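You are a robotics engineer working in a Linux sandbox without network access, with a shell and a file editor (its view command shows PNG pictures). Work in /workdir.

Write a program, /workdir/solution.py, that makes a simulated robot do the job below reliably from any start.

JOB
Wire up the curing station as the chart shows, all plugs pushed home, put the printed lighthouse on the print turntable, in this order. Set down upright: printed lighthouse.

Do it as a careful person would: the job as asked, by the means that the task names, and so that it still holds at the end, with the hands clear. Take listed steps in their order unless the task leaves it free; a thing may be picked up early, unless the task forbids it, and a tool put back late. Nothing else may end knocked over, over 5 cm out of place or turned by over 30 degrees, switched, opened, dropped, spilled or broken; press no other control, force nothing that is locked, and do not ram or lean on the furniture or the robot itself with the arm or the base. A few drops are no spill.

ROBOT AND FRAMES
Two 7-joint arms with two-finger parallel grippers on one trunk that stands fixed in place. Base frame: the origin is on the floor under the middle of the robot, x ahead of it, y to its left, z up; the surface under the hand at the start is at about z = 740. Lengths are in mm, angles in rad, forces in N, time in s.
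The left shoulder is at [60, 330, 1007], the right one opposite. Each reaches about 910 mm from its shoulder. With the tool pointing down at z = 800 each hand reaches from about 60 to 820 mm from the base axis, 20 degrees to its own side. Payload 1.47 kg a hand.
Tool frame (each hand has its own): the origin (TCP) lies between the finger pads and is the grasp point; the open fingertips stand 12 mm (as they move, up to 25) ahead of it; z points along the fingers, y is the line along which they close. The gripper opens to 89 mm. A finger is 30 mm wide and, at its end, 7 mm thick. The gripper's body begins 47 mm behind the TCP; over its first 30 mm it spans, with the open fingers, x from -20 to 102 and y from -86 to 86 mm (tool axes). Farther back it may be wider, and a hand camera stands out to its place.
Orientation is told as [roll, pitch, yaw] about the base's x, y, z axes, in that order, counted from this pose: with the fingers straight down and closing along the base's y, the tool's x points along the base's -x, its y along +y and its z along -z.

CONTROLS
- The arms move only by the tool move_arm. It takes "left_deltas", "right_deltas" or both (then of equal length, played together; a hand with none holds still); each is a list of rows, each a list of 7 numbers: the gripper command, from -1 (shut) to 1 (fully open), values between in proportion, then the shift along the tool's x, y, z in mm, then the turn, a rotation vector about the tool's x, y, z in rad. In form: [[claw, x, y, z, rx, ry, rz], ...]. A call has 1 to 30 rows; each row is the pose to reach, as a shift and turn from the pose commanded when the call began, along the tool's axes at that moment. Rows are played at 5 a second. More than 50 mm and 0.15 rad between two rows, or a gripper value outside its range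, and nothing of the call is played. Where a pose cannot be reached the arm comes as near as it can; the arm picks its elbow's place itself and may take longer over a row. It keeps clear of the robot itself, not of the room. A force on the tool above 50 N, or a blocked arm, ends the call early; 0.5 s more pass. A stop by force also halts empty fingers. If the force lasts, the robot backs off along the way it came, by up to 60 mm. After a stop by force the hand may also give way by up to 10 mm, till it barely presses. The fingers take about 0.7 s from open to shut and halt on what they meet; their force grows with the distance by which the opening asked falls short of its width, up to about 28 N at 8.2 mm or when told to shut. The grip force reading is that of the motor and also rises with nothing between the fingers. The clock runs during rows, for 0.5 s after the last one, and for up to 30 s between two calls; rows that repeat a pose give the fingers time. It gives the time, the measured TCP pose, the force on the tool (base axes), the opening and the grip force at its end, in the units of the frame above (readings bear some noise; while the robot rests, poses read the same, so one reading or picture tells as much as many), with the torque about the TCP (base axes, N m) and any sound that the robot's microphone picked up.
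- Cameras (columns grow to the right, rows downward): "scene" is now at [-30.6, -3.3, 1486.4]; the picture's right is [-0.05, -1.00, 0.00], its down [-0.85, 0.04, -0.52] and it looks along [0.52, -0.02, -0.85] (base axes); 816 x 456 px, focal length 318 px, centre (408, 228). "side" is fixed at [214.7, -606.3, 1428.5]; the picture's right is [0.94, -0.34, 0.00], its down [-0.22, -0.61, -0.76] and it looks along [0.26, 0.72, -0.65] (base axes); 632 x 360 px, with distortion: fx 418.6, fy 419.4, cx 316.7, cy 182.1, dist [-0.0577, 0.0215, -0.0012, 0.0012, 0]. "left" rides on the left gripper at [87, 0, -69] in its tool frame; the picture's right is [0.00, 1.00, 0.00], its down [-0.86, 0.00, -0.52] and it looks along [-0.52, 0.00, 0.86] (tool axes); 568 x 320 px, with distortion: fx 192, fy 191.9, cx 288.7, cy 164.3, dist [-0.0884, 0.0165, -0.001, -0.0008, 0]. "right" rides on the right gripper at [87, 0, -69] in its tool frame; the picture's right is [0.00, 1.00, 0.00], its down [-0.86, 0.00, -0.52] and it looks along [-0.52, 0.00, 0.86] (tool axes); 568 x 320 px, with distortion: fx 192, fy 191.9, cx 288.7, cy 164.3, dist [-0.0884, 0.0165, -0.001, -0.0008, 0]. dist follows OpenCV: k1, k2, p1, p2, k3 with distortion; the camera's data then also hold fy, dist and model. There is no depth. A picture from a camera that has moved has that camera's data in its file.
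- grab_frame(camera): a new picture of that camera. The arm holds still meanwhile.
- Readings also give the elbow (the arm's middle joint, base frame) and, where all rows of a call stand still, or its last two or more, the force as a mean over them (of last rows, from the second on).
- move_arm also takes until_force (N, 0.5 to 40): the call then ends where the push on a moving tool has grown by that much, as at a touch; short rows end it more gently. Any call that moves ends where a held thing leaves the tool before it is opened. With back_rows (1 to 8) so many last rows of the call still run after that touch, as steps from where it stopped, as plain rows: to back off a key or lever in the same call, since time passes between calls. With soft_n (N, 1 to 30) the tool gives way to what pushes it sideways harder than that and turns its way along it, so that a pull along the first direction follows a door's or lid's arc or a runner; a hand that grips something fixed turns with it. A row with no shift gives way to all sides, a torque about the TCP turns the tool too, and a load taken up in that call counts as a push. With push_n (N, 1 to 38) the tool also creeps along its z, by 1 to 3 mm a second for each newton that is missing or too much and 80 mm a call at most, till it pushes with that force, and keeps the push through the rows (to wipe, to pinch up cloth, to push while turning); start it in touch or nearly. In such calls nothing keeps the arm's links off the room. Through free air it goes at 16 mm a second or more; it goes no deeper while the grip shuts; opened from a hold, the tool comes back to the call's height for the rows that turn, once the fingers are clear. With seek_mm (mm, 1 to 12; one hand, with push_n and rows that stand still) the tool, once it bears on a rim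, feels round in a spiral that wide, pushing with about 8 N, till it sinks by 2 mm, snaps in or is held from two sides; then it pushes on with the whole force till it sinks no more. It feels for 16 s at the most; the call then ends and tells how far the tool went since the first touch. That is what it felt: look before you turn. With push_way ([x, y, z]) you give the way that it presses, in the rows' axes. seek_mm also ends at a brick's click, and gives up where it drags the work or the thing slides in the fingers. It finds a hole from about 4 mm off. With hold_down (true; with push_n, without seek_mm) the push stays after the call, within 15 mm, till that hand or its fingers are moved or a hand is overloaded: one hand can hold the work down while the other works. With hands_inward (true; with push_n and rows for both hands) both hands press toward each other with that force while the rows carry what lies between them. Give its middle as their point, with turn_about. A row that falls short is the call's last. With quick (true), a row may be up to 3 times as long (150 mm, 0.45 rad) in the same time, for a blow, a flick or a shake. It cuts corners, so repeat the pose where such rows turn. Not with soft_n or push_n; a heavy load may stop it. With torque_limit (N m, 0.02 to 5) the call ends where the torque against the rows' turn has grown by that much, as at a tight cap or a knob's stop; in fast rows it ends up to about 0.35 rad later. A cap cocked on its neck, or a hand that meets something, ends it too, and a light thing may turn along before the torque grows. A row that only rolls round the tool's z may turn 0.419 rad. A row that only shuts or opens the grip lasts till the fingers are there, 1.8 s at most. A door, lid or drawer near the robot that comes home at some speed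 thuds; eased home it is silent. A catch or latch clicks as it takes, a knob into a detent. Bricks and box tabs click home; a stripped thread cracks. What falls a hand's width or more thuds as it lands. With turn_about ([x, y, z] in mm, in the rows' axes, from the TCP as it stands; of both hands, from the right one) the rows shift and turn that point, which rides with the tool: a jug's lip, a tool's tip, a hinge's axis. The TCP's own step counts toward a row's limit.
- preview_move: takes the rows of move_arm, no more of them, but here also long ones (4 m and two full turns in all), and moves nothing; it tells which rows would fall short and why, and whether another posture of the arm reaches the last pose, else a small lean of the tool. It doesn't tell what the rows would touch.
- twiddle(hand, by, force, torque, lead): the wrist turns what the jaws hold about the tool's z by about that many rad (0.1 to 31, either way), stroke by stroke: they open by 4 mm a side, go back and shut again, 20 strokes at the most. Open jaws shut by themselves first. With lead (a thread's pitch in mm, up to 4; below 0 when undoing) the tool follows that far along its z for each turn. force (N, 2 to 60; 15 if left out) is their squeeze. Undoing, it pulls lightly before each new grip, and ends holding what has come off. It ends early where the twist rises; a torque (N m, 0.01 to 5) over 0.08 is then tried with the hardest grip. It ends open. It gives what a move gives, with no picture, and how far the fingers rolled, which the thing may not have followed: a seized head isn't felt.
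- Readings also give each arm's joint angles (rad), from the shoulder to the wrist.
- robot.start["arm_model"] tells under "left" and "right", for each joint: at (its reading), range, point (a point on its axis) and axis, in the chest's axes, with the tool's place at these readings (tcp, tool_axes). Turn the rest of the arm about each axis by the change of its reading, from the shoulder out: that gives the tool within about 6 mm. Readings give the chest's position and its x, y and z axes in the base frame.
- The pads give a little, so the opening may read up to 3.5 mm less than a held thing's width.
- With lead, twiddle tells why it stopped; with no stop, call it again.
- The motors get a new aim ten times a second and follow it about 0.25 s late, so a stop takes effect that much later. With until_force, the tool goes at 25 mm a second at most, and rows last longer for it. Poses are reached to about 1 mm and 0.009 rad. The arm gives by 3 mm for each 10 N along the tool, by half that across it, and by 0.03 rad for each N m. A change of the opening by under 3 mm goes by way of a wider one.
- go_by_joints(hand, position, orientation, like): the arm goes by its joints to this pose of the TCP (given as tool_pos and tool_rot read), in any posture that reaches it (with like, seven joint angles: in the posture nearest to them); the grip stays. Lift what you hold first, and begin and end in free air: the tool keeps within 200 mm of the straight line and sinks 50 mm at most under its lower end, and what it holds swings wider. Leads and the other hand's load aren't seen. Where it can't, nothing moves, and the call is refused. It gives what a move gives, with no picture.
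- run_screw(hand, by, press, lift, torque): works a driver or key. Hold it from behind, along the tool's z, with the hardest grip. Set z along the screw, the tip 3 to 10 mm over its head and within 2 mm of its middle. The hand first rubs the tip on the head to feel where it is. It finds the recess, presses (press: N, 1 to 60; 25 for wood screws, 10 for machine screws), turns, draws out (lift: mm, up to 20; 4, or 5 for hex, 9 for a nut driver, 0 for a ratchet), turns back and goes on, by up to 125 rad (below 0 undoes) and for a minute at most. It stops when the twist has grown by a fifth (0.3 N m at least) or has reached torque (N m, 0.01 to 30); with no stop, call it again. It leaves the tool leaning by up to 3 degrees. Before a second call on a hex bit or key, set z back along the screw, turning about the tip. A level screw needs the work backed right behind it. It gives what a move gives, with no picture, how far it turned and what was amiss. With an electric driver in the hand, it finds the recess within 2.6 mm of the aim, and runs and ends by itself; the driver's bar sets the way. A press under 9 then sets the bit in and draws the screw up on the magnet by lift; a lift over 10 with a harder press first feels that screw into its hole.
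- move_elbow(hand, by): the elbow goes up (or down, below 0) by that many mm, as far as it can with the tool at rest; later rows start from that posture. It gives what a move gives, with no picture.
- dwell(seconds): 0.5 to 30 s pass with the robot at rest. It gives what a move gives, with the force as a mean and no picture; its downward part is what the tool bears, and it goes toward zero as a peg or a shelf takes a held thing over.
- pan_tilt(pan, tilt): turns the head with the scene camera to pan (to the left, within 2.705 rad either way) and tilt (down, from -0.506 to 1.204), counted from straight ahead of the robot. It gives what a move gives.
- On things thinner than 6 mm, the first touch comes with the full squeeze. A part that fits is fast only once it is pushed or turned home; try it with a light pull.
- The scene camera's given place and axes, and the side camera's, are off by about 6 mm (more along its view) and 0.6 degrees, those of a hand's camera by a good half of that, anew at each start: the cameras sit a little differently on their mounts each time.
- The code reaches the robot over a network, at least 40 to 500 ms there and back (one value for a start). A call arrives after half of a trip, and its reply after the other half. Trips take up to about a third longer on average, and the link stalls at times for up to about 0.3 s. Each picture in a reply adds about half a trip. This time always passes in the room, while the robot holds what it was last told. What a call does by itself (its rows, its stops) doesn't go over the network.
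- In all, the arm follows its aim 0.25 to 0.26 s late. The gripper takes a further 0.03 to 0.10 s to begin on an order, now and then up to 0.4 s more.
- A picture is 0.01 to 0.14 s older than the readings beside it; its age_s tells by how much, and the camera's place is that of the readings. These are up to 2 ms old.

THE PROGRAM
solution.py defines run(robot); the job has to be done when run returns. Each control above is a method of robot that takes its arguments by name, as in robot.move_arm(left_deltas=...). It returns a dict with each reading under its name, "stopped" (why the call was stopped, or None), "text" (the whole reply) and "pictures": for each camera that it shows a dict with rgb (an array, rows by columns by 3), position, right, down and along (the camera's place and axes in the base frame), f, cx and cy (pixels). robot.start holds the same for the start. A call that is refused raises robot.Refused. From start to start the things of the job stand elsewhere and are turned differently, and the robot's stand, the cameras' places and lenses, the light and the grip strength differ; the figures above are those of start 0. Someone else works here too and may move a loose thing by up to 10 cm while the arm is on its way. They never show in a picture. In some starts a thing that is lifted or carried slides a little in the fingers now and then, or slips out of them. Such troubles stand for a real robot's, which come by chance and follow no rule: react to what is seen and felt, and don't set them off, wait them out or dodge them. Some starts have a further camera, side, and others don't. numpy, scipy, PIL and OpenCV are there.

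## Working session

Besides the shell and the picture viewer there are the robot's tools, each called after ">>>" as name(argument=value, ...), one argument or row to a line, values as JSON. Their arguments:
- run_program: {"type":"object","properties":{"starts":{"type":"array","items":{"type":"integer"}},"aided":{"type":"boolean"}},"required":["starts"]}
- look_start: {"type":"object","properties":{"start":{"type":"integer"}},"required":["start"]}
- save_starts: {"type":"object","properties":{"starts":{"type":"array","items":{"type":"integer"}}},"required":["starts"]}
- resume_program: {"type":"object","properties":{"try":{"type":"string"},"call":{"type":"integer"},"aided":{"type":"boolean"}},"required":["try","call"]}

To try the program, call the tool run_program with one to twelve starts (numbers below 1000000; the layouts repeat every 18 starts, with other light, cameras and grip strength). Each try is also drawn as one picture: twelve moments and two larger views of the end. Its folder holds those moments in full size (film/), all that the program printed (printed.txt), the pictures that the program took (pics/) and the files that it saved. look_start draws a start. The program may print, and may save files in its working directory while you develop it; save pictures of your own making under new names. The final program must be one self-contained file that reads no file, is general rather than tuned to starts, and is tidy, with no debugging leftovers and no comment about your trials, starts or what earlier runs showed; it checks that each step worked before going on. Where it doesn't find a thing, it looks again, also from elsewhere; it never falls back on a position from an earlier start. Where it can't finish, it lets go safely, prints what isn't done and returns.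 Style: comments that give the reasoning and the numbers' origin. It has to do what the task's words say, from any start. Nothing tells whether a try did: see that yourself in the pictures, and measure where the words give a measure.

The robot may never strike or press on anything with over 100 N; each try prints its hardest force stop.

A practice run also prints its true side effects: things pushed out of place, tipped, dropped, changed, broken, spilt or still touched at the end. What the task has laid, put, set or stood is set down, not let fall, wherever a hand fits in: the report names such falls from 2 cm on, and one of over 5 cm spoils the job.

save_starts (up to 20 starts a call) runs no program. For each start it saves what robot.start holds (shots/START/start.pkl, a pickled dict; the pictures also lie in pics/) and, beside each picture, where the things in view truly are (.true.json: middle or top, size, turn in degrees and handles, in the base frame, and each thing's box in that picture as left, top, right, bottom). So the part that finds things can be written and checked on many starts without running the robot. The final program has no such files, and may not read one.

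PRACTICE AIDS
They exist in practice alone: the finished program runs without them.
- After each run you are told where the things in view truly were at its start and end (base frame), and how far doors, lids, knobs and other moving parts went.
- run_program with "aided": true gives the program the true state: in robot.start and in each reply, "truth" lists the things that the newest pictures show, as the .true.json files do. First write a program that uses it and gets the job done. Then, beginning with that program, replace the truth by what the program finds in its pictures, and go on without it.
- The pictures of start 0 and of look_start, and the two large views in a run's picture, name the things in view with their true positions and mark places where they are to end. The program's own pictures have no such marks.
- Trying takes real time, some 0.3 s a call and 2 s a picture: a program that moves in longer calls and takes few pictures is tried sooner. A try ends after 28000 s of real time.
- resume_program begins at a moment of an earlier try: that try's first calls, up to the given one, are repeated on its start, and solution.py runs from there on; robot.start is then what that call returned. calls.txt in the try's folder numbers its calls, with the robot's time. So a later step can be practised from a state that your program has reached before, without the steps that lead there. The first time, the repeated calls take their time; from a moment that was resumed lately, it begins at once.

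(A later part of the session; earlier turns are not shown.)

```bash
cd /workdir; cat src/g_arms.py src/i_tower.py
```

```text
# ---------------------------------------------------------------- the arms
TRAVEL_Z = 140.0            # TCP height at which the fingers pass over everything on the bench


class Arms:
    """Moves the hands through grip frames given in the station's frame."""

    def __init__(self, robot):
        self.robot, self.reading = robot, robot.start
        self.station = {hand: Frame() for hand in HANDS}
        self.mount = {hand: np.zeros(6) for hand in HANDS}
        self.opening = {hand: self.gap(hand) for hand in HANDS}
        self.heard = ''

    def grip(self, hand):
        return self.station[hand].relate(Frame(self.reading[f'{hand}_tool_pos'], euler(*self.reading[f'{hand}_tool_rot'])))

    def gap(self, hand):
        return self.reading[f'{hand}_finger_gap']

    def look(self, hand):
        return View(self.robot.grab_frame(camera=hand)['pictures'][hand], self.station[hand], self.mount[hand])

    def from_shoulder(self, hand, places):
        """The level way from the hand's shoulder to the places."""
        return (self.station[hand].outer(places) - [60.0, 330.0 * SIDE[hand], 0.0])[..., :2]

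    def stretch(self, hand, places):
        """The arm reaches about 725 mm from its shoulder with the tool down."""
        return np.linalg.norm(self.from_shoulder(hand, places), axis=-1)

    def parked(self, hand):
        """High beside the robot: out of the other arm's way and of the scene camera's sight."""
        return self.station[hand].relate(Frame([330.0, 400.0 * SIDE[hand], 1050.0]))

    def rise(self, hand):
        """The way straight up to the height of travel."""
        here = self.grip(hand)
        return [at_height(here, TRAVEL_Z)] if here.place[2] < TRAVEL_Z - 10 else []

    def alone(self, hand, way):
        """The ways of both hands: one rises and goes its way, the other gets out of it."""
        other = HANDS[1 - HANDS.index(hand)]
        return {hand: self.rise(hand) + list(way), other: self.rise(other) + [self.parked(other)]}

    def _between(self, hand, way, step, turn):
        """Frames from the present one along the way, at most step and turn apart."""
        def coordinates(frame):
            roll, pitch, yaw = Rotation.from_matrix(frame.axes).as_euler('xyz')
            # The wrist turns far outward but little inward, so yaw is counted accordingly.
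            return np.array([*frame.place, roll, pitch, SIDE[hand] * (wrap(SIDE[hand] * yaw - 1.3) + 1.3)])

        corners = [coordinates(frame) for frame in [self.grip(hand)] + list(way)]
        frames = []
        for start, end in zip(corners, corners[1:]):
            count = int(max(norm(end[:3] - start[:3]) / step, np.abs(end[3:] - start[3:]).sum() / turn)) + 1
            frames += [Frame(at[:3], euler(*at[3:])) for at in np.linspace(start, end, count + 1)[1:]]
        return frames

    def _rows(self, hand, start, frames):
        claw = float(np.clip(self.opening[hand] / 44.5 - 1, -1, 1))
        steps = [start.relate(frame) for frame in frames]
        return [[claw, *(TOOL_DOWN @ step.place).tolist(),
                 *(TOOL_DOWN @ Rotation.from_matrix(step.axes).as_rotvec()).tolist()] for step in steps]

    def _paths(self, ways, step, turn):
        paths = {hand: self._between(hand, way, step, turn) for hand, way in ways.items()}
        length = max(map(len, paths.values()))
        return {hand: path + path[-1:] * (length - len(path)) for hand, path in paths.items()}

    def _play(self, starts, paths, **options):
        """One call of move_arm; returns why it was stopped, if it was."""
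        try:
            self.reading = self.robot.move_arm(**options, **{
                f'{hand}_deltas': self._rows(hand, starts[hand], path) for hand, path in paths.items()})
        except self.robot.Refused as refusal:
            raise Trouble(f'a move was refused ({refusal})')
        self.heard += self.reading.get('heard') or ''
        dbg_move(self, paths, options)  #dbg
        return self.reading['stopped']

    def reaches(self, ways):
        paths = self._paths(ways, 400.0, 0.8)
        try:
            reply = self.robot.preview_move(**{f'{hand}_deltas': self._rows(hand, self.grip(hand), path[:30])
                                               for hand, path in paths.items()})
        except self.robot.Refused:
            return False
        dbg('   preview', {k: v for k, v in reply.items() if 'short' in k} or reply['text'][:60])  #dbg
        return not any('fall short' in key for key in reply)

    def move_both(self, ways, step=45.0, **options):
        """Plays the ways; tells whether the touch that until_force asks for ended them."""
        paths = self._paths(ways, step, 0.13)
        if step > 10.0:         # after quick rows the arm needs one more to settle
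            paths = {hand: path + path[-1:] for hand, path in paths.items()}
        starts = {hand: self.grip(hand) for hand in ways}
        while any(paths.values()):
            stopped = self._play(starts, {hand: path[:30] for hand, path in paths.items()}, **options)
            if stopped and 'as much as was asked' in stopped:
                return True
            if stopped:
                raise Trouble(stopped)
            starts = {hand: path[:30][-1] for hand, path in paths.items()}
            paths = {hand: path[30:] for hand, path in paths.items()}
        if not options and any(norm(self.grip(hand).place - way[-1].place) > 12.0 for hand, way in ways.items()):
            raise Trouble('an arm fell short of its goal')
        return False

    def move(self, hand, *way, step=45.0, **options):
        return self.move_both({hand: way}, step, **options)

    def move_alone(self, hand, *way):
        self.move_both(self.alone(hand, way))

    def set_fingers(self, hand, opening):
        self.opening[hand] = opening
        self.move(hand, self.grip(hand), step=1.0)

    def seek(self, hand):
        """Feels for a hole ahead and pushes into it; the caller judges by the outcome."""
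        here = self.grip(hand)
        self._play({hand: here}, {hand: [here]}, push_n=20.0, seek_mm=5.0, push_way=(TOOL_DOWN @ here.axes[0]).tolist())

    def ease(self, hand):
        """Takes a lasting forward push off, or the hand would spring ahead as the fingers open."""
        for _ in range(4):
            force = (self.reading[f'{hand}_wrist_force'] @ self.station[hand].axes)[0]
            if force > -4.0:
                return
            self.move(hand, shifted(self.grip(hand), force / 2.6 * AHEAD), step=10.0)   # it gives 1 mm for 2.2 N


class Lighthouse:
    TURNTABLE = np.array([42.5, -170.0, 76.0])      # the middle of its plate
    GALLERY = 41.0                                  # height of the grip: the widest part, 26 mm
    OPENING = 48.0
    ASIDE = 360.0                                   # no lead gets farther left than this
    # Views of the bench, left part first: hand, TCP x and y.
    VANTAGES = (('left', -175, 280), ('left', -175, 40), ('right', -175, -220), ('left', -230, 380),
                ('left', -100, 300), ('right', -230, -40), ('right', -100, -300))

    def __init__(self, arms):
        self.arms = arms

    def find(self):
        """Looks along the bench; returns the lighthouse's frame and the view that shows it."""
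        for hand, x, y in self.VANTAGES:
            self.arms.opening[hand] = 0.0
            self.arms.move_alone(hand, grip_frame([x, y, 185.0]))
            view = self.arms.look(hand)
            tower = find_tower([view])
            dbg_truth(self.arms, 'lighthouse')  #dbg
            if tower is not None:
                return tower, view
        raise Trouble('the lighthouse is not in sight')

    def bare_spot(self, view, x, y):
        """The place near x, y with the most room around it."""
        points = bench_level(0.0)
        score = np.minimum(room_on_bench([view]), 60.0) - np.linalg.norm((points - [x, y, 0.0]) * [0.15, 0.8, 0], axis=2)
        return points[np.unravel_index(score.argmax(), score.shape)]

    def grips(self, hand, base, lean):
        """Grips round the gallery of a lighthouse that stands at base, the easiest first."""
        toward = self.arms.from_shoulder(hand, base)
        ahead = np.arctan2(toward[1], toward[0]) if lean > 0.2 else 0.0
        grips = [grip_frame(base + (self.GALLERY + 4.0) * UP, ahead + SIDE[hand] * turn, lean) for turn in (0, 0.5, -0.5, 1.0)]
        return [grip for grip in grips if clears_station(grip)]

    def plan(self, tower, goal):
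        """Hand, grip and grip at the goal; a leaning hand reaches farther."""
        for lean in (LEAN, 0.3, 0.5, 0.65):
            for hand in sorted(HANDS, key=lambda hand: self.arms.stretch(hand, tower.place)):
                if max(self.arms.stretch(hand, tower.place), self.arms.stretch(hand, goal)) > 730 + 247 * np.sin(lean):
                    continue
                for grip, end in itertools.product(self.grips(hand, tower.place, lean)[:2], self.grips(hand, goal, lean)[:2]):
                    way = [raised(grip, 90.0), grip, raised(grip, 90.0), raised(end, 30.0), raised(end, -12.0)]
                    if self.arms.reaches(self.arms.alone(hand, way)):
                        return hand, grip, end
        return None

    def carry(self, tower, hand, grip, end):
        """Takes the standing lighthouse and sets it down by touch."""
        arms = self.arms
        held = grip.relate(tower)
        arms.opening[hand] = self.OPENING
        arms.move_alone(hand, at_height(grip, TRAVEL_Z), raised(grip, 55.0))
        for _ in range(2):      # from above, and again with the fingers round it
            view = arms.look(hand)
            now = fit_shape([view], 'purple', TOWER, tower, (0, 10, 10, 0, 0, 0), (12.0, 4.0))
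            dbg('   tower', now, round(likeness([view], 'purple', TOWER, now), 2))  #dbg
            if likeness([view], 'purple', TOWER, now) < 0.6 or norm(now.place - tower.place) > 15.0:
                raise Trouble('the lighthouse is no longer where it was')
            grip, tower = Frame(grip.place + now.place - tower.place, grip.axes), now
            if arms.move(hand, at_height(grip, arms.grip(hand).place[2]), grip, step=5.0, until_force=3.0):
                raise Trouble('the fingers met something beside the lighthouse')
        arms.set_fingers(hand, 0.0)
        if not 17.0 < arms.gap(hand) < 31.0:
            raise Trouble('the fingers did not close on the lighthouse')
        # It goes just over the plugs, and rises only before the boxes: a fall is then a short one.
        low = grip.place[2] + 22.0
        way = [at_height(grip, low), at_height(end, low)]
        if end.place[0] > 0:
            front = [at_height(Frame([min(frame.place[0], -150.0), *frame.place[1:]], frame.axes), low + 15.0) for frame in way]
            way = [way[0], *front, at_height(front[1], end.place[2] + 20.0), raised(end, 20.0)]
        arms.move(hand, *way, step=18.0)
        dbg_truth(self.arms, 'lighthouse', hand); arms.look(hand); dbg_truth(self.arms, 'lighthouse', hand)  #dbg
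        if not arms.move(hand, raised(end, 8.0), raised(end, -8.0), step=2.0, until_force=2.5):
            raise Trouble('the lighthouse met nothing to stand on')
        arms.set_fingers(hand, self.OPENING)
        here = arms.grip(hand)
        arms.move(hand, raised(here, 55.0), step=15.0)
        view = arms.look(hand)
        goal = Frame([*end.carry(held).place[:2], end.carry(held).place[2]], UPRIGHT)
        now = fit_shape([view], 'purple', TOWER, goal, (0, 10, 10, 0, 0, 0))
        dbg('   tower set', now, round(likeness([view], 'purple', TOWER, now), 2)); dbg_truth(self.arms, 'lighthouse')  #dbg
        if likeness([view], 'purple', TOWER, now) < 0.62 or norm(now.place - goal.place) > 14.0:
            raise Trouble('the lighthouse does not stand where it was set down')

    def let_go(self):
        for hand in HANDS:
            here = self.arms.grip(hand)
            try:
                if self.arms.opening[hand] == 0.0 and self.arms.gap(hand) > 10.0:
                    self.arms.move(hand, at_height(here, self.GALLERY - 5.0), step=4.0, until_force=2.5)
                if here.place[2] < TRAVEL_Z + 20:
                    self.arms.set_fingers(hand, self.OPENING)
                    self.arms.move(hand, raised(self.arms.grip(hand), 55.0), step=15.0)
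            except Trouble as trouble:
                print(f'While letting go: {trouble}.')

    def bring(self, onto_turntable):
        """Stands the lighthouse on the turntable, or else aside, where no lead can sweep it over."""
        for _ in range(8):
            try:
                tower, view = self.find()
                if tower.rise < 1.0:
                    raise Trouble('the lighthouse lies on its side')
                if not onto_turntable and tower.place[1] > self.ASIDE:
                    return
                goal = self.TURNTABLE if onto_turntable else self.bare_spot(view, -200.0, self.ASIDE + 28.0)
                plan = self.plan(tower, goal)
                if plan:
                    return self.carry(tower, *plan)
                # Neither arm reaches both places, so it changes hands by way of the bench.
                plan = self.plan(tower, self.bare_spot(view, -260.0, 0.0))
                if plan:
                    self.carry(tower, *plan)
            except Trouble as trouble:
                print(f'Trying anew: {trouble}.')
                self.let_go()
        raise Trouble('the lighthouse could not be moved')


def run(robot):
    arms = Arms(robot)
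    try:
        wiring, lighthouse = Wiring(arms, get_bearings(arms)), Lighthouse(arms)
        lighthouse.bring(onto_turntable=False)
        wiring.run()
        lighthouse.bring(onto_turntable=True)
        arms.move_both({hand: arms.rise(hand) + [arms.parked(hand)] for hand in HANDS})
        print('Done.')
    except Trouble as trouble:
        print(f'Giving up: {trouble}.')
```

```bash
cd /workdir; cat src/h_job.py; cat e1.py; cat t.py
```

```text
# ---------------------------------------------------------------- the job
HOVER = 55.0                # over the grip: the camera then has 1.3 px to the mm on the plug
# TCP x, y (to the hand's own side), z, yaw (outward) and lean of the views of the sockets.
CALIBRATION_POSES = ((-150, 150, 140, -0.4, 0.5), (-70, 120, 98, 0.35, 0.1),
                     (-110, -20, 160, -0.2, 0.0), (-90, 60, 98, 0.0, 0.35))
# From the first pose both hand cameras together see the bench from its edge to the sockets.
SURVEY_POSES = ((-175, 120, 175, 0.0, 0.0), (-215, 200, 210, 0.0, 0.0), (-120, 150, 150, 0.0, 0.0))


def mirrored(hand, x, y, z, yaw, lean):
    return grip_frame([x, SIDE[hand] * y, z], SIDE[hand] * yaw, lean)


def get_bearings(arms):
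    """Finds the station for each arm and returns the two sockets of each lead, left one first."""
    for pan, tilt in ((0.0, 0.95), (0.0, 0.75), (0.3, 0.9), (-0.3, 0.9)):
        try:
            arms.move_both({hand: arms.rise(hand) + [arms.parked(hand)] for hand in HANDS})
            arms.robot.pan_tilt(pan=pan, tilt=tilt)
            scene = View(arms.robot.grab_frame(camera='scene')['pictures']['scene'])
            station = find_station(scene)
            rows = read_chart(scene)
            views = {hand: [] for hand in HANDS}
            for hand in HANDS:
                arms.station[hand], arms.opening[hand] = station, 0.0
                for pose in CALIBRATION_POSES:
                    arms.move_alone(hand, mirrored(hand, *pose))
                    views[hand].append(arms.look(hand))
                    if len(views[hand]) == 1:
                        arms.station[hand] = shift_station(views[hand][0], station)
                station, arms.mount[hand] = calibrate(views[hand], arms.station[hand])
                arms.station[hand] = station
                arms.move(hand, mirrored(hand, -175, 260, 175, 0.0, 0.0))
                dbg(hand, station, arms.mount[hand].round(3))  #dbg
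            devices = ring_colours(views['left'] + views['right'])
            return {colour: sorted((port, devices[colour]), reverse=True) for colour, port in zip(rows, PORT_Y)}
        except Trouble as trouble:
            print(f'Looking again: {trouble}.')
    raise Trouble('the station and its chart could not be made out')


# One plug to be taken by one hand: direct to its socket, or else to a better place on the bench.
Step = namedtuple('Step', 'cost hand colour plug socket direct backwards grasp')


class Wiring:
    ROUNDS = 34             # eight plugs, and room for several new tries at each
    PIN_DEPTH = PIN_TIP - PLUG_HALF_LENGTH - 1.0
    CARRY_Z = 85.0          # TCP height at which a held plug passes over the seated ones' cables

    def __init__(self, arms, sockets):
        self.arms, self.sockets = arms, sockets
        self.colours = {y: colour for colour, ys in sockets.items() for y in ys}
        self.filled = set()
        self.setbacks = []      # colour and place of each plug that has been tried

    def missing(self):
        return [f'the {colour} lead\'s {"timer" if y in PORT_Y else "device"} end'
                for y, colour in self.colours.items() if y not in self.filled]

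    def run(self):
        vantage = 0
        for _ in range(self.ROUNDS):
            try:
                survey = self.survey(SURVEY_POSES[vantage % len(SURVEY_POSES)])
                if not self.missing() and self.check_seats():
                    return
                step = self.choose(survey)
                vantage = 0 if step else vantage + 1
                if step:
                    self.take_step(step, survey)
            except Trouble as trouble:
                print(f'Trying anew: {trouble}.')
                self.let_go()
        raise Trouble('the wiring does not come right')

    def survey(self, pose):
        arms = self.arms
        arms.opening.update(left=0.0, right=0.0)        # shut fingers hide the least
        arms.move_both({hand: arms.rise(hand) + [mirrored(hand, *pose)] for hand in HANDS})
        if max(map(arms.gap, HANDS)) > 2.0:
            raise Trouble('a lead hangs in the fingers')
        survey = Survey([arms.look(hand) for hand in HANDS], self.sockets)
        dbg('SURVEY filled', sorted(survey.filled)); dbg_truth(self.arms)  #dbg
        self.filled = survey.filled
        return survey

    # ------------------------------------------------------------ which plug next
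    def pairs(self, survey, colour):
        """Each loose plug of a lead with its socket, so that the lead's legs do not cross."""
        plugs, free = survey.loose[colour], [y for y in self.sockets[colour] if y not in survey.filled]
        if len(plugs) == 2:
            left = np.cross(UP, plugs[0].axes[:, 0] + plugs[1].axes[:, 0]) + LEFT
            plugs = sorted(plugs, key=lambda plug: -plug.place @ left)
        elif plugs:
            free = [min(free, key=lambda y: abs(y - plugs[0].place[1]))]
        return list(zip(plugs, free))

    def upset(self, survey, colour, plug, y):
        """How much harder plugging this one in would make it to get at the others."""
        cost = 0.0
        for name, others in survey.loose.items():
            for other in others:
                if other is plug:
                    continue
                x, aside = other.place[0], other.place[1] - y
                # The cable will hang from the socket and come down on what lies before it.
                cost += np.clip((160 + x) / 80, 0, 1) * np.clip((60 - abs(aside)) / 30, 0, 1)
                if name == colour:
                    # Its own other leg is best left well to its proper side, but not dragged.
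                    apart = aside if y == self.sockets[colour][1] else -aside
                    cost += np.clip((80 - apart) / 50, 0, 2) + max(np.hypot(x, aside) - 180, 0) / 150
        return cost + 0.4 * (len(survey.loose[colour]) == 2)

    def choose(self, survey):
        """The least troublesome step that an arm can make."""
        arms, steps = self.arms, []
        for colour in LEADS:
            for plug, y in self.pairs(survey, colour):
                around = Surroundings(survey.views, plug)
                direct, aside, backwards = around.grasp(lean_at(y)), around.grasp(LEAN), around.grasp(LEAN, True)
                tried = sum(name == colour and norm(place - plug.place) < 25 for name, place in self.setbacks)
                upset = self.upset(survey, colour, plug, y)
                dbg('   option', colour, y, 'grasp', round(direct.cost, 2), 'upset', round(upset, 2), 'tried', tried)  #dbg
                for hand in HANDS:
                    far = np.maximum(arms.stretch(hand, [plug.place, seat(y).place]) - 500, 0) / 500
                    base = 1.5 * tried + far[0] + max(-SIDE[hand] * plug.yaw - 0.6, 0)
                    steps += [Step(base + direct.cost + upset + far[1], hand, colour, plug, y, True, False, direct),
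                              Step(base + aside.cost + 5.0, hand, colour, plug, y, False, False, aside),
                              Step(base + backwards.cost + 7.0, hand, colour, plug, y, False, True, backwards)]
        for step in sorted(steps, key=lambda step: step.cost):
            grip = step.grasp.grip
            if np.isfinite(step.cost) and arms.stretch(step.hand, grip.place) < 780:
                end = grip_for(seat(step.socket, -3.0) if step.direct else self.free_spot(survey, step), grip.relate(step.plug))
                way = [at_height(grip, TRAVEL_Z), step.grasp.entry, grip, raised(end, 30.0), end]
                if arms.stretch(step.hand, end.place) < 800 and arms.reaches(arms.alone(step.hand, way)):
                    return step
        return None

    def free_spot(self, survey, step):
        """Where to lay a plug down: on bare bench, pin towards the boxes, near its socket."""
        points = bench_level(PLUG_HALF_WIDTH)
        x, y = points[..., 0], points[..., 1]
        score = np.minimum(room_on_bench(survey.views), 45.0) - 0.08 * np.abs(y - step.socket) - 0.05 * np.abs(x + 110)
        score -= np.maximum([self.arms.stretch(step.hand, points) - 700, x + 80, -240 - x, np.abs(y) - 310], 0).sum(0)
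        ends = [plug.place for plug in survey.loose[step.colour] if plug is not step.plug]
        for end in ends + [seat(at).place for at in self.sockets[step.colour] if at in survey.filled]:
            # The cable is 400 mm long and needs some of that for its bends.
            apart = np.linalg.norm(points - end, axis=2)
            score -= np.maximum(apart - 270, 0) + 0.5 * np.maximum(90 - apart, 0)
        return Frame(points[np.unravel_index(score.argmax(), score.shape)])

    # ------------------------------------------------------------ one plug
    def take_step(self, step, survey):
        dbg('STEP', step.hand, step.colour, step.plug, 'to', step.socket, '' if step.direct else 'ASIDE', 'cost', round(step.cost, 2))  #dbg
        self.setbacks.append((step.colour, step.plug.place))
        plug, views = self.sight_plug(step, survey)
        grasp = Surroundings(views, plug).grasp(lean_at(step.socket) if step.direct else LEAN, step.backwards)
        if not np.isfinite(grasp.cost):
            raise Trouble(f'the {step.colour} plug lies too near the boxes')
        dbg('   grasp', round(grasp.cost, 2), grasp.opening, plug.relate(grasp.entry), 'covered', grasp.covered)  #dbg
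        held = self.pick_plug(step.hand, step.colour, plug, grasp)
        if not (step.direct and self.plug_in(step.hand, held, step.socket)):
            self.lay_down(step.hand, grip_for(self.free_spot(survey, step), held))

    def sight_plug(self, step, survey):
        """Brings the hand over the plug; returns the plug's frame as seen from near, and the views."""
        arms, hand, colour = self.arms, step.hand, step.colour
        arms.opening[hand] = PLUG_OPENING
        hover = raised(step.grasp.grip, HOVER)
        arms.move_alone(hand, at_height(hover, TRAVEL_Z), hover)
        near = [arms.look(hand)]
        plug = fit_shape(near, colour, PLUG, step.plug, (6, 6, 0, 0, 0, 0.2), (9.0, 3.5))
        if likeness(near, colour, PLUG, plug) < 0.66 or norm(plug.place - step.plug.place) > 9.0:
            raise Trouble(f'the {colour} plug is no longer where it was')

        def lies_flat():
            return plug.place[2] < PLUG_HALF_WIDTH + 1.3 and abs(plug.rise) < 0.06

        plug = fit_shape(survey.views + near, colour, PLUG, plug, (3, 3, 3, 0, 0.1, 0.1), (3.5,))
        dbg('   3 views', plug); dbg_truth(self.arms, colour)  #dbg
        if not lies_flat():
            # It may rest on a cable; a second near view, from the side, tells its height and tilt.
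            beside = [raised(shifted(hover, way * 70.0 * hover.axes[:, 1]), 10.0) for way in (-1, 1)]
            arms.move(hand, min(beside, key=lambda frame: frame.place[0] + 0.3 * arms.stretch(hand, frame.place)))
            near.append(arms.look(hand))
            arms.move(hand, hover)
            plug = fit_shape(near, colour, PLUG, plug, (3, 3, 3, 0, 0.1, 0.1), (3.5,))
            dbg('   2 near views', plug)  #dbg
        if lies_flat():
            flat = level_frame(*plug.place[:2], PLUG_HALF_WIDTH, plug.yaw)
            plug = fit_shape(near, colour, PLUG, flat, (3, 3, 0, 0, 0, 0.1), (3.5,))
        return plug, survey.views + near

    def pick_plug(self, hand, colour, plug, grasp):
        """Takes the plug off the bench and returns its frame in the grip."""
        arms, grip = self.arms, grasp.grip
        arms.opening[hand] = grasp.opening
        arms.move(hand, at_height(grasp.entry, arms.grip(hand).place[2]), raised(grasp.entry, 24.0), step=15.0)
        if arms.move(hand, grasp.entry, step=4.0, until_force=4.0):
            if arms.grip(hand).place[2] > grasp.entry.place[2] + 5.0:
                raise Trouble(f'the fingers met something over the {colour} plug')
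            # They stand on a cable; a little higher they let it lie and still reach the plug.
            grip = at_height(grip, arms.grip(hand).place[2] + 1.0)
            arms.move(hand, at_height(grasp.entry, grip.place[2]), step=4.0)
        if norm((grip.place - grasp.entry.place)[:2]) > 3.0:
            arms.move(hand, grip, step=4.0, until_force=6.0)

        # The plug may have been nudged on the way, so the last word is that of a new picture.
        for corrections in range(3):
            view, here = arms.look(hand), arms.grip(hand)
            now = fit_shape([view], colour, PLUG, plug, (6, 4, 0, 0, 0, 0.2))
            wanted = at_height(now.carry(plug.relate(grip)), here.place[2])
            miss = here.relate(wanted)
            dbg('   before closing', now, round(likeness([view], colour, PLUG, now), 2), 'miss', miss)  #dbg
            if likeness([view], colour, PLUG, now) < 0.6 or abs(miss.place[1]) > 7.0 or abs(miss.yaw) > 0.5:
                raise Trouble(f'the {colour} plug is not between the fingers')
            if abs(miss.place[0]) < 2.5:
                break
            if corrections == 2:
                raise Trouble(f'the {colour} plug gives way before the fingers')
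            arms.move(hand, wanted, step=4.0, until_force=6.0)
        # The body is 14 mm wide.  A first closing to just that finds a stray cable without crushing it.
        for opening in (13.0, 0.0):
            arms.set_fingers(hand, opening)
            if not 12.5 < arms.gap(hand) < 14.8:
                raise Trouble(f'the fingers did not close on the {colour} plug alone')

        # Closing centres the plug and turns it into line; its place along the fingers stays.
        here = arms.grip(hand)
        held = here.relate(now)
        held = Frame(held.place * [1, 0, 1], euler(0.0, -held.rise, np.pi * (held.axes[0, 0] < 0)))
        way = [raised(here, 4.0)]
        if grasp.covered:       # the nose is drawn out from under the cable before it is lifted
            way.append(shifted(way[0], -35.0 * heading(here.yaw)))
        arms.move(hand, *way, at_height(way[-1], self.CARRY_Z), step=12.0)
        return held

    def plug_in(self, hand, held, y):
        """Carries the held plug to its socket and pushes it home; False if it is still in the hand."""
        arms, colour = self.arms, self.colours[y]
        before = grip_for(seat(y, self.PIN_DEPTH + 28.0), held)
        # Turning near the boxes would swing the hand against them.
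        clear = shifted(before, -20.0 * AHEAD)
        arms.move(hand, at_height(clear, self.CARRY_Z), before, step=20.0)
        if arms.gap(hand) < 11.0:
            raise Trouble(f'the {colour} plug slipped out of the fingers')
        view, here = arms.look(hand), arms.grip(hand)
        now = fit_shape([view], colour, PLUG, here.carry(held), (4, 0.5, 0, 0, 0, 0))
        dbg('   in hand', held, 'slip', here.carry(held).relate(now), round(likeness([view], colour, PLUG, now), 2)); dbg_truth(self.arms, colour, hand)  #dbg
        if likeness([view], colour, PLUG, now) < 0.6 or norm(here.carry(held).place - now.place) > 5.0:
            print(f'The {colour} plug has shifted in the fingers.')
            return False
        held = here.relate(now)

        def out():
            """How far the plug is out of home, if it has kept its place in the fingers."""
            return seat(y).place[0] - arms.grip(hand).outer(held.place)[0]

        arms.heard = ''
        if not arms.move(hand, grip_for(seat(y, self.PIN_DEPTH + 5.0), held), step=5.0, until_force=8.0):
            # Firm enough for the catch, but a pin that meets the rim does not shift the plug in the grip.
            arms.move(hand, grip_for(seat(y, self.PIN_DEPTH + 2.0), held), grip_for(seat(y, -9.0), held),
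                      step=2.0, until_force=15.0)
            if 'snap' not in arms.heard:
                dbg('   SEEK from', round(out(), 1))  #dbg
                arms.ease(hand)
                arms.seek(hand)
            arms.ease(hand)
        snapped, left_out = 'snap' in arms.heard, out()
        dbg('   home', snapped, 'depth', round(left_out, 1))  #dbg
        if not snapped and left_out > 4.0:
            print(f'The {colour} plug did not go in.')
            arms.move(hand, shifted(arms.grip(hand), -45.0 * AHEAD), step=8.0)
            return False
        self.release(hand, PLUG_OPENING)
        if not snapped or left_out > 2.5:
            self.check_seat(hand, arms.look(hand), y)
        return True

    def release(self, hand, opening):
        self.arms.set_fingers(hand, opening)
        self.arms.move(hand, raised(self.arms.grip(hand), 45.0), step=20.0)

    def drop_off(self, hand):
        """Lets go on the bench.  The cable turns a freed plug, which then jams between narrow fingers."""
        arms, low = self.arms, self.arms.grip(hand)
        for opening in (45.0, 70.0):
            self.release(hand, opening)
            arms.set_fingers(hand, 9.0)
            if arms.gap(hand) < 11.0:
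                return
            arms.move(hand, low, step=5.0, until_force=3.0)
        self.release(hand, 70.0)

    def lay_down(self, hand, grip):
        arms = self.arms
        arms.move(hand, at_height(arms.grip(hand), self.CARRY_Z), at_height(grip, self.CARRY_Z), raised(grip, 22.0), step=20.0)
        arms.move(hand, raised(grip, -3.0), step=4.0, until_force=3.0)
        self.drop_off(hand)

    def let_go(self):
        """After a setback: lays a plug that is still held on the bench and lifts the hands."""
        arms = self.arms
        for hand in HANDS:
            here = arms.grip(hand)
            try:
                if arms.opening[hand] == 0.0 and arms.gap(hand) > 2.0 and here.place[2] > 45.0:
                    clear = shifted(here, min(-90.0 - here.place[0], 0.0) * AHEAD)
                    arms.move(hand, clear, step=10.0)
                    arms.move(hand, at_height(clear, tip_drop(here.rise) + DEEP), step=5.0, until_force=3.0)
                    self.drop_off(hand)
                elif here.place[2] < 45.0 and here.place[0] < -50.0:
                    self.drop_off(hand)
                elif here.place[2] < self.CARRY_Z:
                    self.release(hand, PLUG_OPENING)
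            except Trouble as trouble:
                print(f'While letting go: {trouble}.')

    # ------------------------------------------------------------ are they home?
    def check_seat(self, hand, view, y):
        """Tells whether the view shows the plug home; if not, it is pushed in again."""
        arms, colour = self.arms, self.colours[y]
        plug = fit_shape([view], colour, PLUG, seat(y), (4, 1, 0, 0, 0, 0.05))
        out = seat(y).place[0] - plug.place[0]
        dbg('   seat', colour, y, 'out', round(out, 2), plug, round(likeness([view], colour, PLUG, plug), 2))  #dbg
        if likeness([view], colour, PLUG, plug) < 0.5:
            raise Trouble(f'the {colour} plug is not in its socket')
        if out < 1.5:
            return True
        print(f'Pushing the {colour} plug home again.')
        grip = plug_grip(seat(y, min(out, 4.0) + 1.0), lean_at(y))
        arms.opening[hand] = PLUG_OPENING
        arms.move(hand, at_height(grip, arms.grip(hand).place[2]), raised(grip, 26.0), step=20.0)
        if arms.move(hand, grip, step=4.0, until_force=4.0):
            raise Trouble(f'the fingers met something beside the {colour} plug')
        arms.set_fingers(hand, 0.0)
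        arms.move(hand, shifted(grip, 20.0 * AHEAD), step=2.0, until_force=20.0)
        arms.ease(hand)
        self.release(hand, PLUG_OPENING)
        return False

    def check_seats(self):
        """Looks at every plug from near, since a pull on a cable can draw one out a little."""
        arms, sound = self.arms, True
        arms.opening.update(left=0.0, right=0.0)
        for ys in np.reshape(sorted(self.colours, reverse=True), (-1, 2)):
            hand = min(HANDS, key=lambda hand: arms.stretch(hand, ring_at(ys.mean())))
            arms.move_alone(hand, grip_frame([-50.0, ys.mean(), TRAVEL_Z], 0.0, LEAN), grip_frame([-50.0, ys.mean(), 105.0], 0.0, LEAN))
            view = arms.look(hand)
            dbg_truth(self.arms)  #dbg
            sound &= all([self.check_seat(hand, view, y) for y in ys])
        return sound



def run(robot):
    arms = Arms(robot)
    w = Wiring(arms, get_bearings(arms))
    survey = w.survey(SURVEY_POSES[0])
    def pics():
        arms.look('right'); dbg_truth(arms, 'blue')
    def take(hand, colour, plug, y, survey):
        step = Step(0, hand, colour, plug, y, True, False, Surroundings(survey.views, plug).grasp(lean_at(y)))
        plug, views = w.sight_plug(step, survey)
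        return w.pick_plug(hand, colour, plug, Surroundings(views, plug).grasp(lean_at(y)))
    (pl, yl), (pr, yr) = w.pairs(survey, 'blue')
    held = take('left', 'blue', pr, yr, survey)
    try: arms.move('right', Frame([-250, -150, 150], euler(0, -0.55, 1.0)))
    except Trouble as t: print(t)
    pics()
    x, y = pr.place[:2]
    def go(dx, yy, z, yaw=0.):
        arms.move('left', grip_for(level_frame(x + dx, yy, z, yaw), held), step=15.); pics()
    go(-20, y, 120, pr.yaw); go(-50, y, 170, pr.yaw); go(-80, y, 220, pr.yaw); go(-80, y - 100, 220); go(-40, y - 110, 130); go(0, y - 110, 50)
    go(-80, y - 60, 220); go(-100, y, 300); go(-100, y, 360); go(-100, y, 440); go(-40, y - 60, 200); go(0, y - 60, 50)
from dev import *
BGR={'red':(0,0,160),'yellow':(0,140,200),'green':(0,110,0),'blue':(160,0,0)}
def draw(S,k=1.4,box=(-380,0,-340,400)):
    ims=[topview(v,*box,k,2.) for v in S.views[:2]]
    h=int((box[3]-0)/k); im=np.concatenate([ims[0][:,:h],ims[1][:,h:]],1)
    im=(im*.55+110).astype(np.uint8)
    px=lambda p:np.round(np.stack([(box[3]-p[...,1])/k,(box[1]-p[...,0])/k],-1)).astype(np.int32)
    for c,P in S.courses.items():
        cv2.polylines(im,[px(P)],False,BGR[c],1,cv2.LINE_AA); cv2.circle(im,tuple(px(P[0])),3,BGR[c],-1)
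    for a,b in itertools.combinations(S.courses,2):
        met,top=S.first_on_top(a,b)
        for s,t in zip(met.first,top):
            cv2.circle(im,tuple(px(along(S.courses[a],s))),6,BGR[a if t else b],2)
    return im
if __name__=='__main__':
  ims=[]
  for n in (0,1,3,5,6,7,8,10,11,12,13,17):
    V,D,st=lviews(n); t0=time.time(); STATE['lines']=[]
    S=Survey(V[:2],D['sockets']); t1=time.time()-t0
    im=draw(S); cv2.putText(im,str(n),(5,25),0,.9,(255,0,255),2); ims.append(im)
    print(n,round(t1,1),{c:round(np.linalg.norm(np.diff(P,axis=0),axis=1).sum()) for c,P in S.courses.items()})
    for l in STATE['lines']:
        if 'cross' in l: print(l)
  cv2.imwrite('v/s.png',mont(ims,3))
```

```bash
cd /workdir; python3 t.py | grep -v cross; cat brief.py lay.py; ls runs | tail -30
```

```text
0 3.7 {'red': 316, 'yellow': 455, 'green': 455, 'blue': 458}
1 4.0 {'red': 457, 'yellow': 456, 'green': 455, 'blue': 359}
3 3.9 {'red': 367, 'yellow': 455, 'green': 445, 'blue': 454}
5 3.5 {'red': 431, 'yellow': 455, 'green': 420, 'blue': 455}
6 4.2 {'red': 459, 'yellow': 455, 'green': 445, 'blue': 402}
7 4.0 {'red': 458, 'yellow': 456, 'green': 442, 'blue': 453}
8 4.2 {'red': 460, 'yellow': 456, 'green': 456, 'blue': 419}
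10 4.1 {'red': 459, 'yellow': 455, 'green': 456, 'blue': 441}
11 4.1 {'red': 458, 'yellow': 455, 'green': 419, 'blue': 456}
12 4.4 {'red': 459, 'yellow': 455, 'green': 455, 'blue': 284}
13 3.3 {'red': 458, 'yellow': 455, 'green': 455, 'blue': 456}
17 3.9 {'red': 458, 'yellow': 455, 'green': 454, 'blue': 456}
import sys,re,glob
# python3 brief.py RUN [from [to]]  -- steps with call numbers
d=sorted(glob.glob(f'/workdir/runs/{sys.argv[1]}'))[-1]
lo,hi=(list(map(int,sys.argv[2:]))+[0,99999][len(sys.argv)-2:])
n=0; prev=''
for l in open(d+'/dbg.txt').read().splitlines():
    m=re.match(r'\s+#(\d+)',l)
    if m:
        n=int(m.group(1))
        if lo<=n<=hi and ('thud' in l or 'above 50' in l or 'exceed' in l): print(l.strip()[:200])
        continue
    if not lo<=n<=hi: continue
    if l.startswith('      TRUE'):
        if prev.startswith('SURVEY'):
            print('   T',re.sub(r'\.\d','',l[11:]).replace(' r0)',')').replace(' r-0)',')'))
    elif l.startswith(('STEP','>>','SURVEY','   home','   grasp','   SEEK','   seat','   tower')) or 'Error' in l: print(n,re.sub(r'\.0\b','',l)[:170])
    prev=l
from dev import *
ims=[]
for s in range(18):
    T={}
    for f in sorted(glob.glob(f'shots/{s}/pics/*.true.json')):
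        for t in json.load(open(f))['things']:
            T[(t['name'],tuple(t.get('centre',t.get('top'))))]=t
    st=pickle.load(open(f'shots/{s}/start.pkl','rb'))
    tt=[t for k,t in T.items() if k[0]=='print turntable']
    if not tt: print(s,'no tt'); continue
    tt=tt[0]['top']; xs=tt[0]-42.5; yc=tt[1]+170
    k=1.75
    P=grid([xs,yc,747],[1,0,0],np.arange(60,-380,-k),[0,1,0],np.arange(500,-420,-k))
    v=View(st['pictures']['scene']); im=v.at_points(v.rgb,P,how=cv2.INTER_CUBIC)[:,:,::-1].copy()
    cv2.putText(im,f'{s} xs{xs:.0f} yc{yc:.0f}',(5,20),0,.6,(255,0,255),2); ims.append(im)
cv2.imwrite('v/s.png',mont(ims,3))
002_start0
003_start0
004_start0
005_start0
005_start7
006_start0
006_start7
006_start9
007_start1
007_start11
008_start1
009_start1
010_start11
011_start0
011_start1
011_start10
011_start11
011_start12
011_start13
011_start17
011_start3
011_start5
011_start6
011_start7
011_start8
012_start0
```

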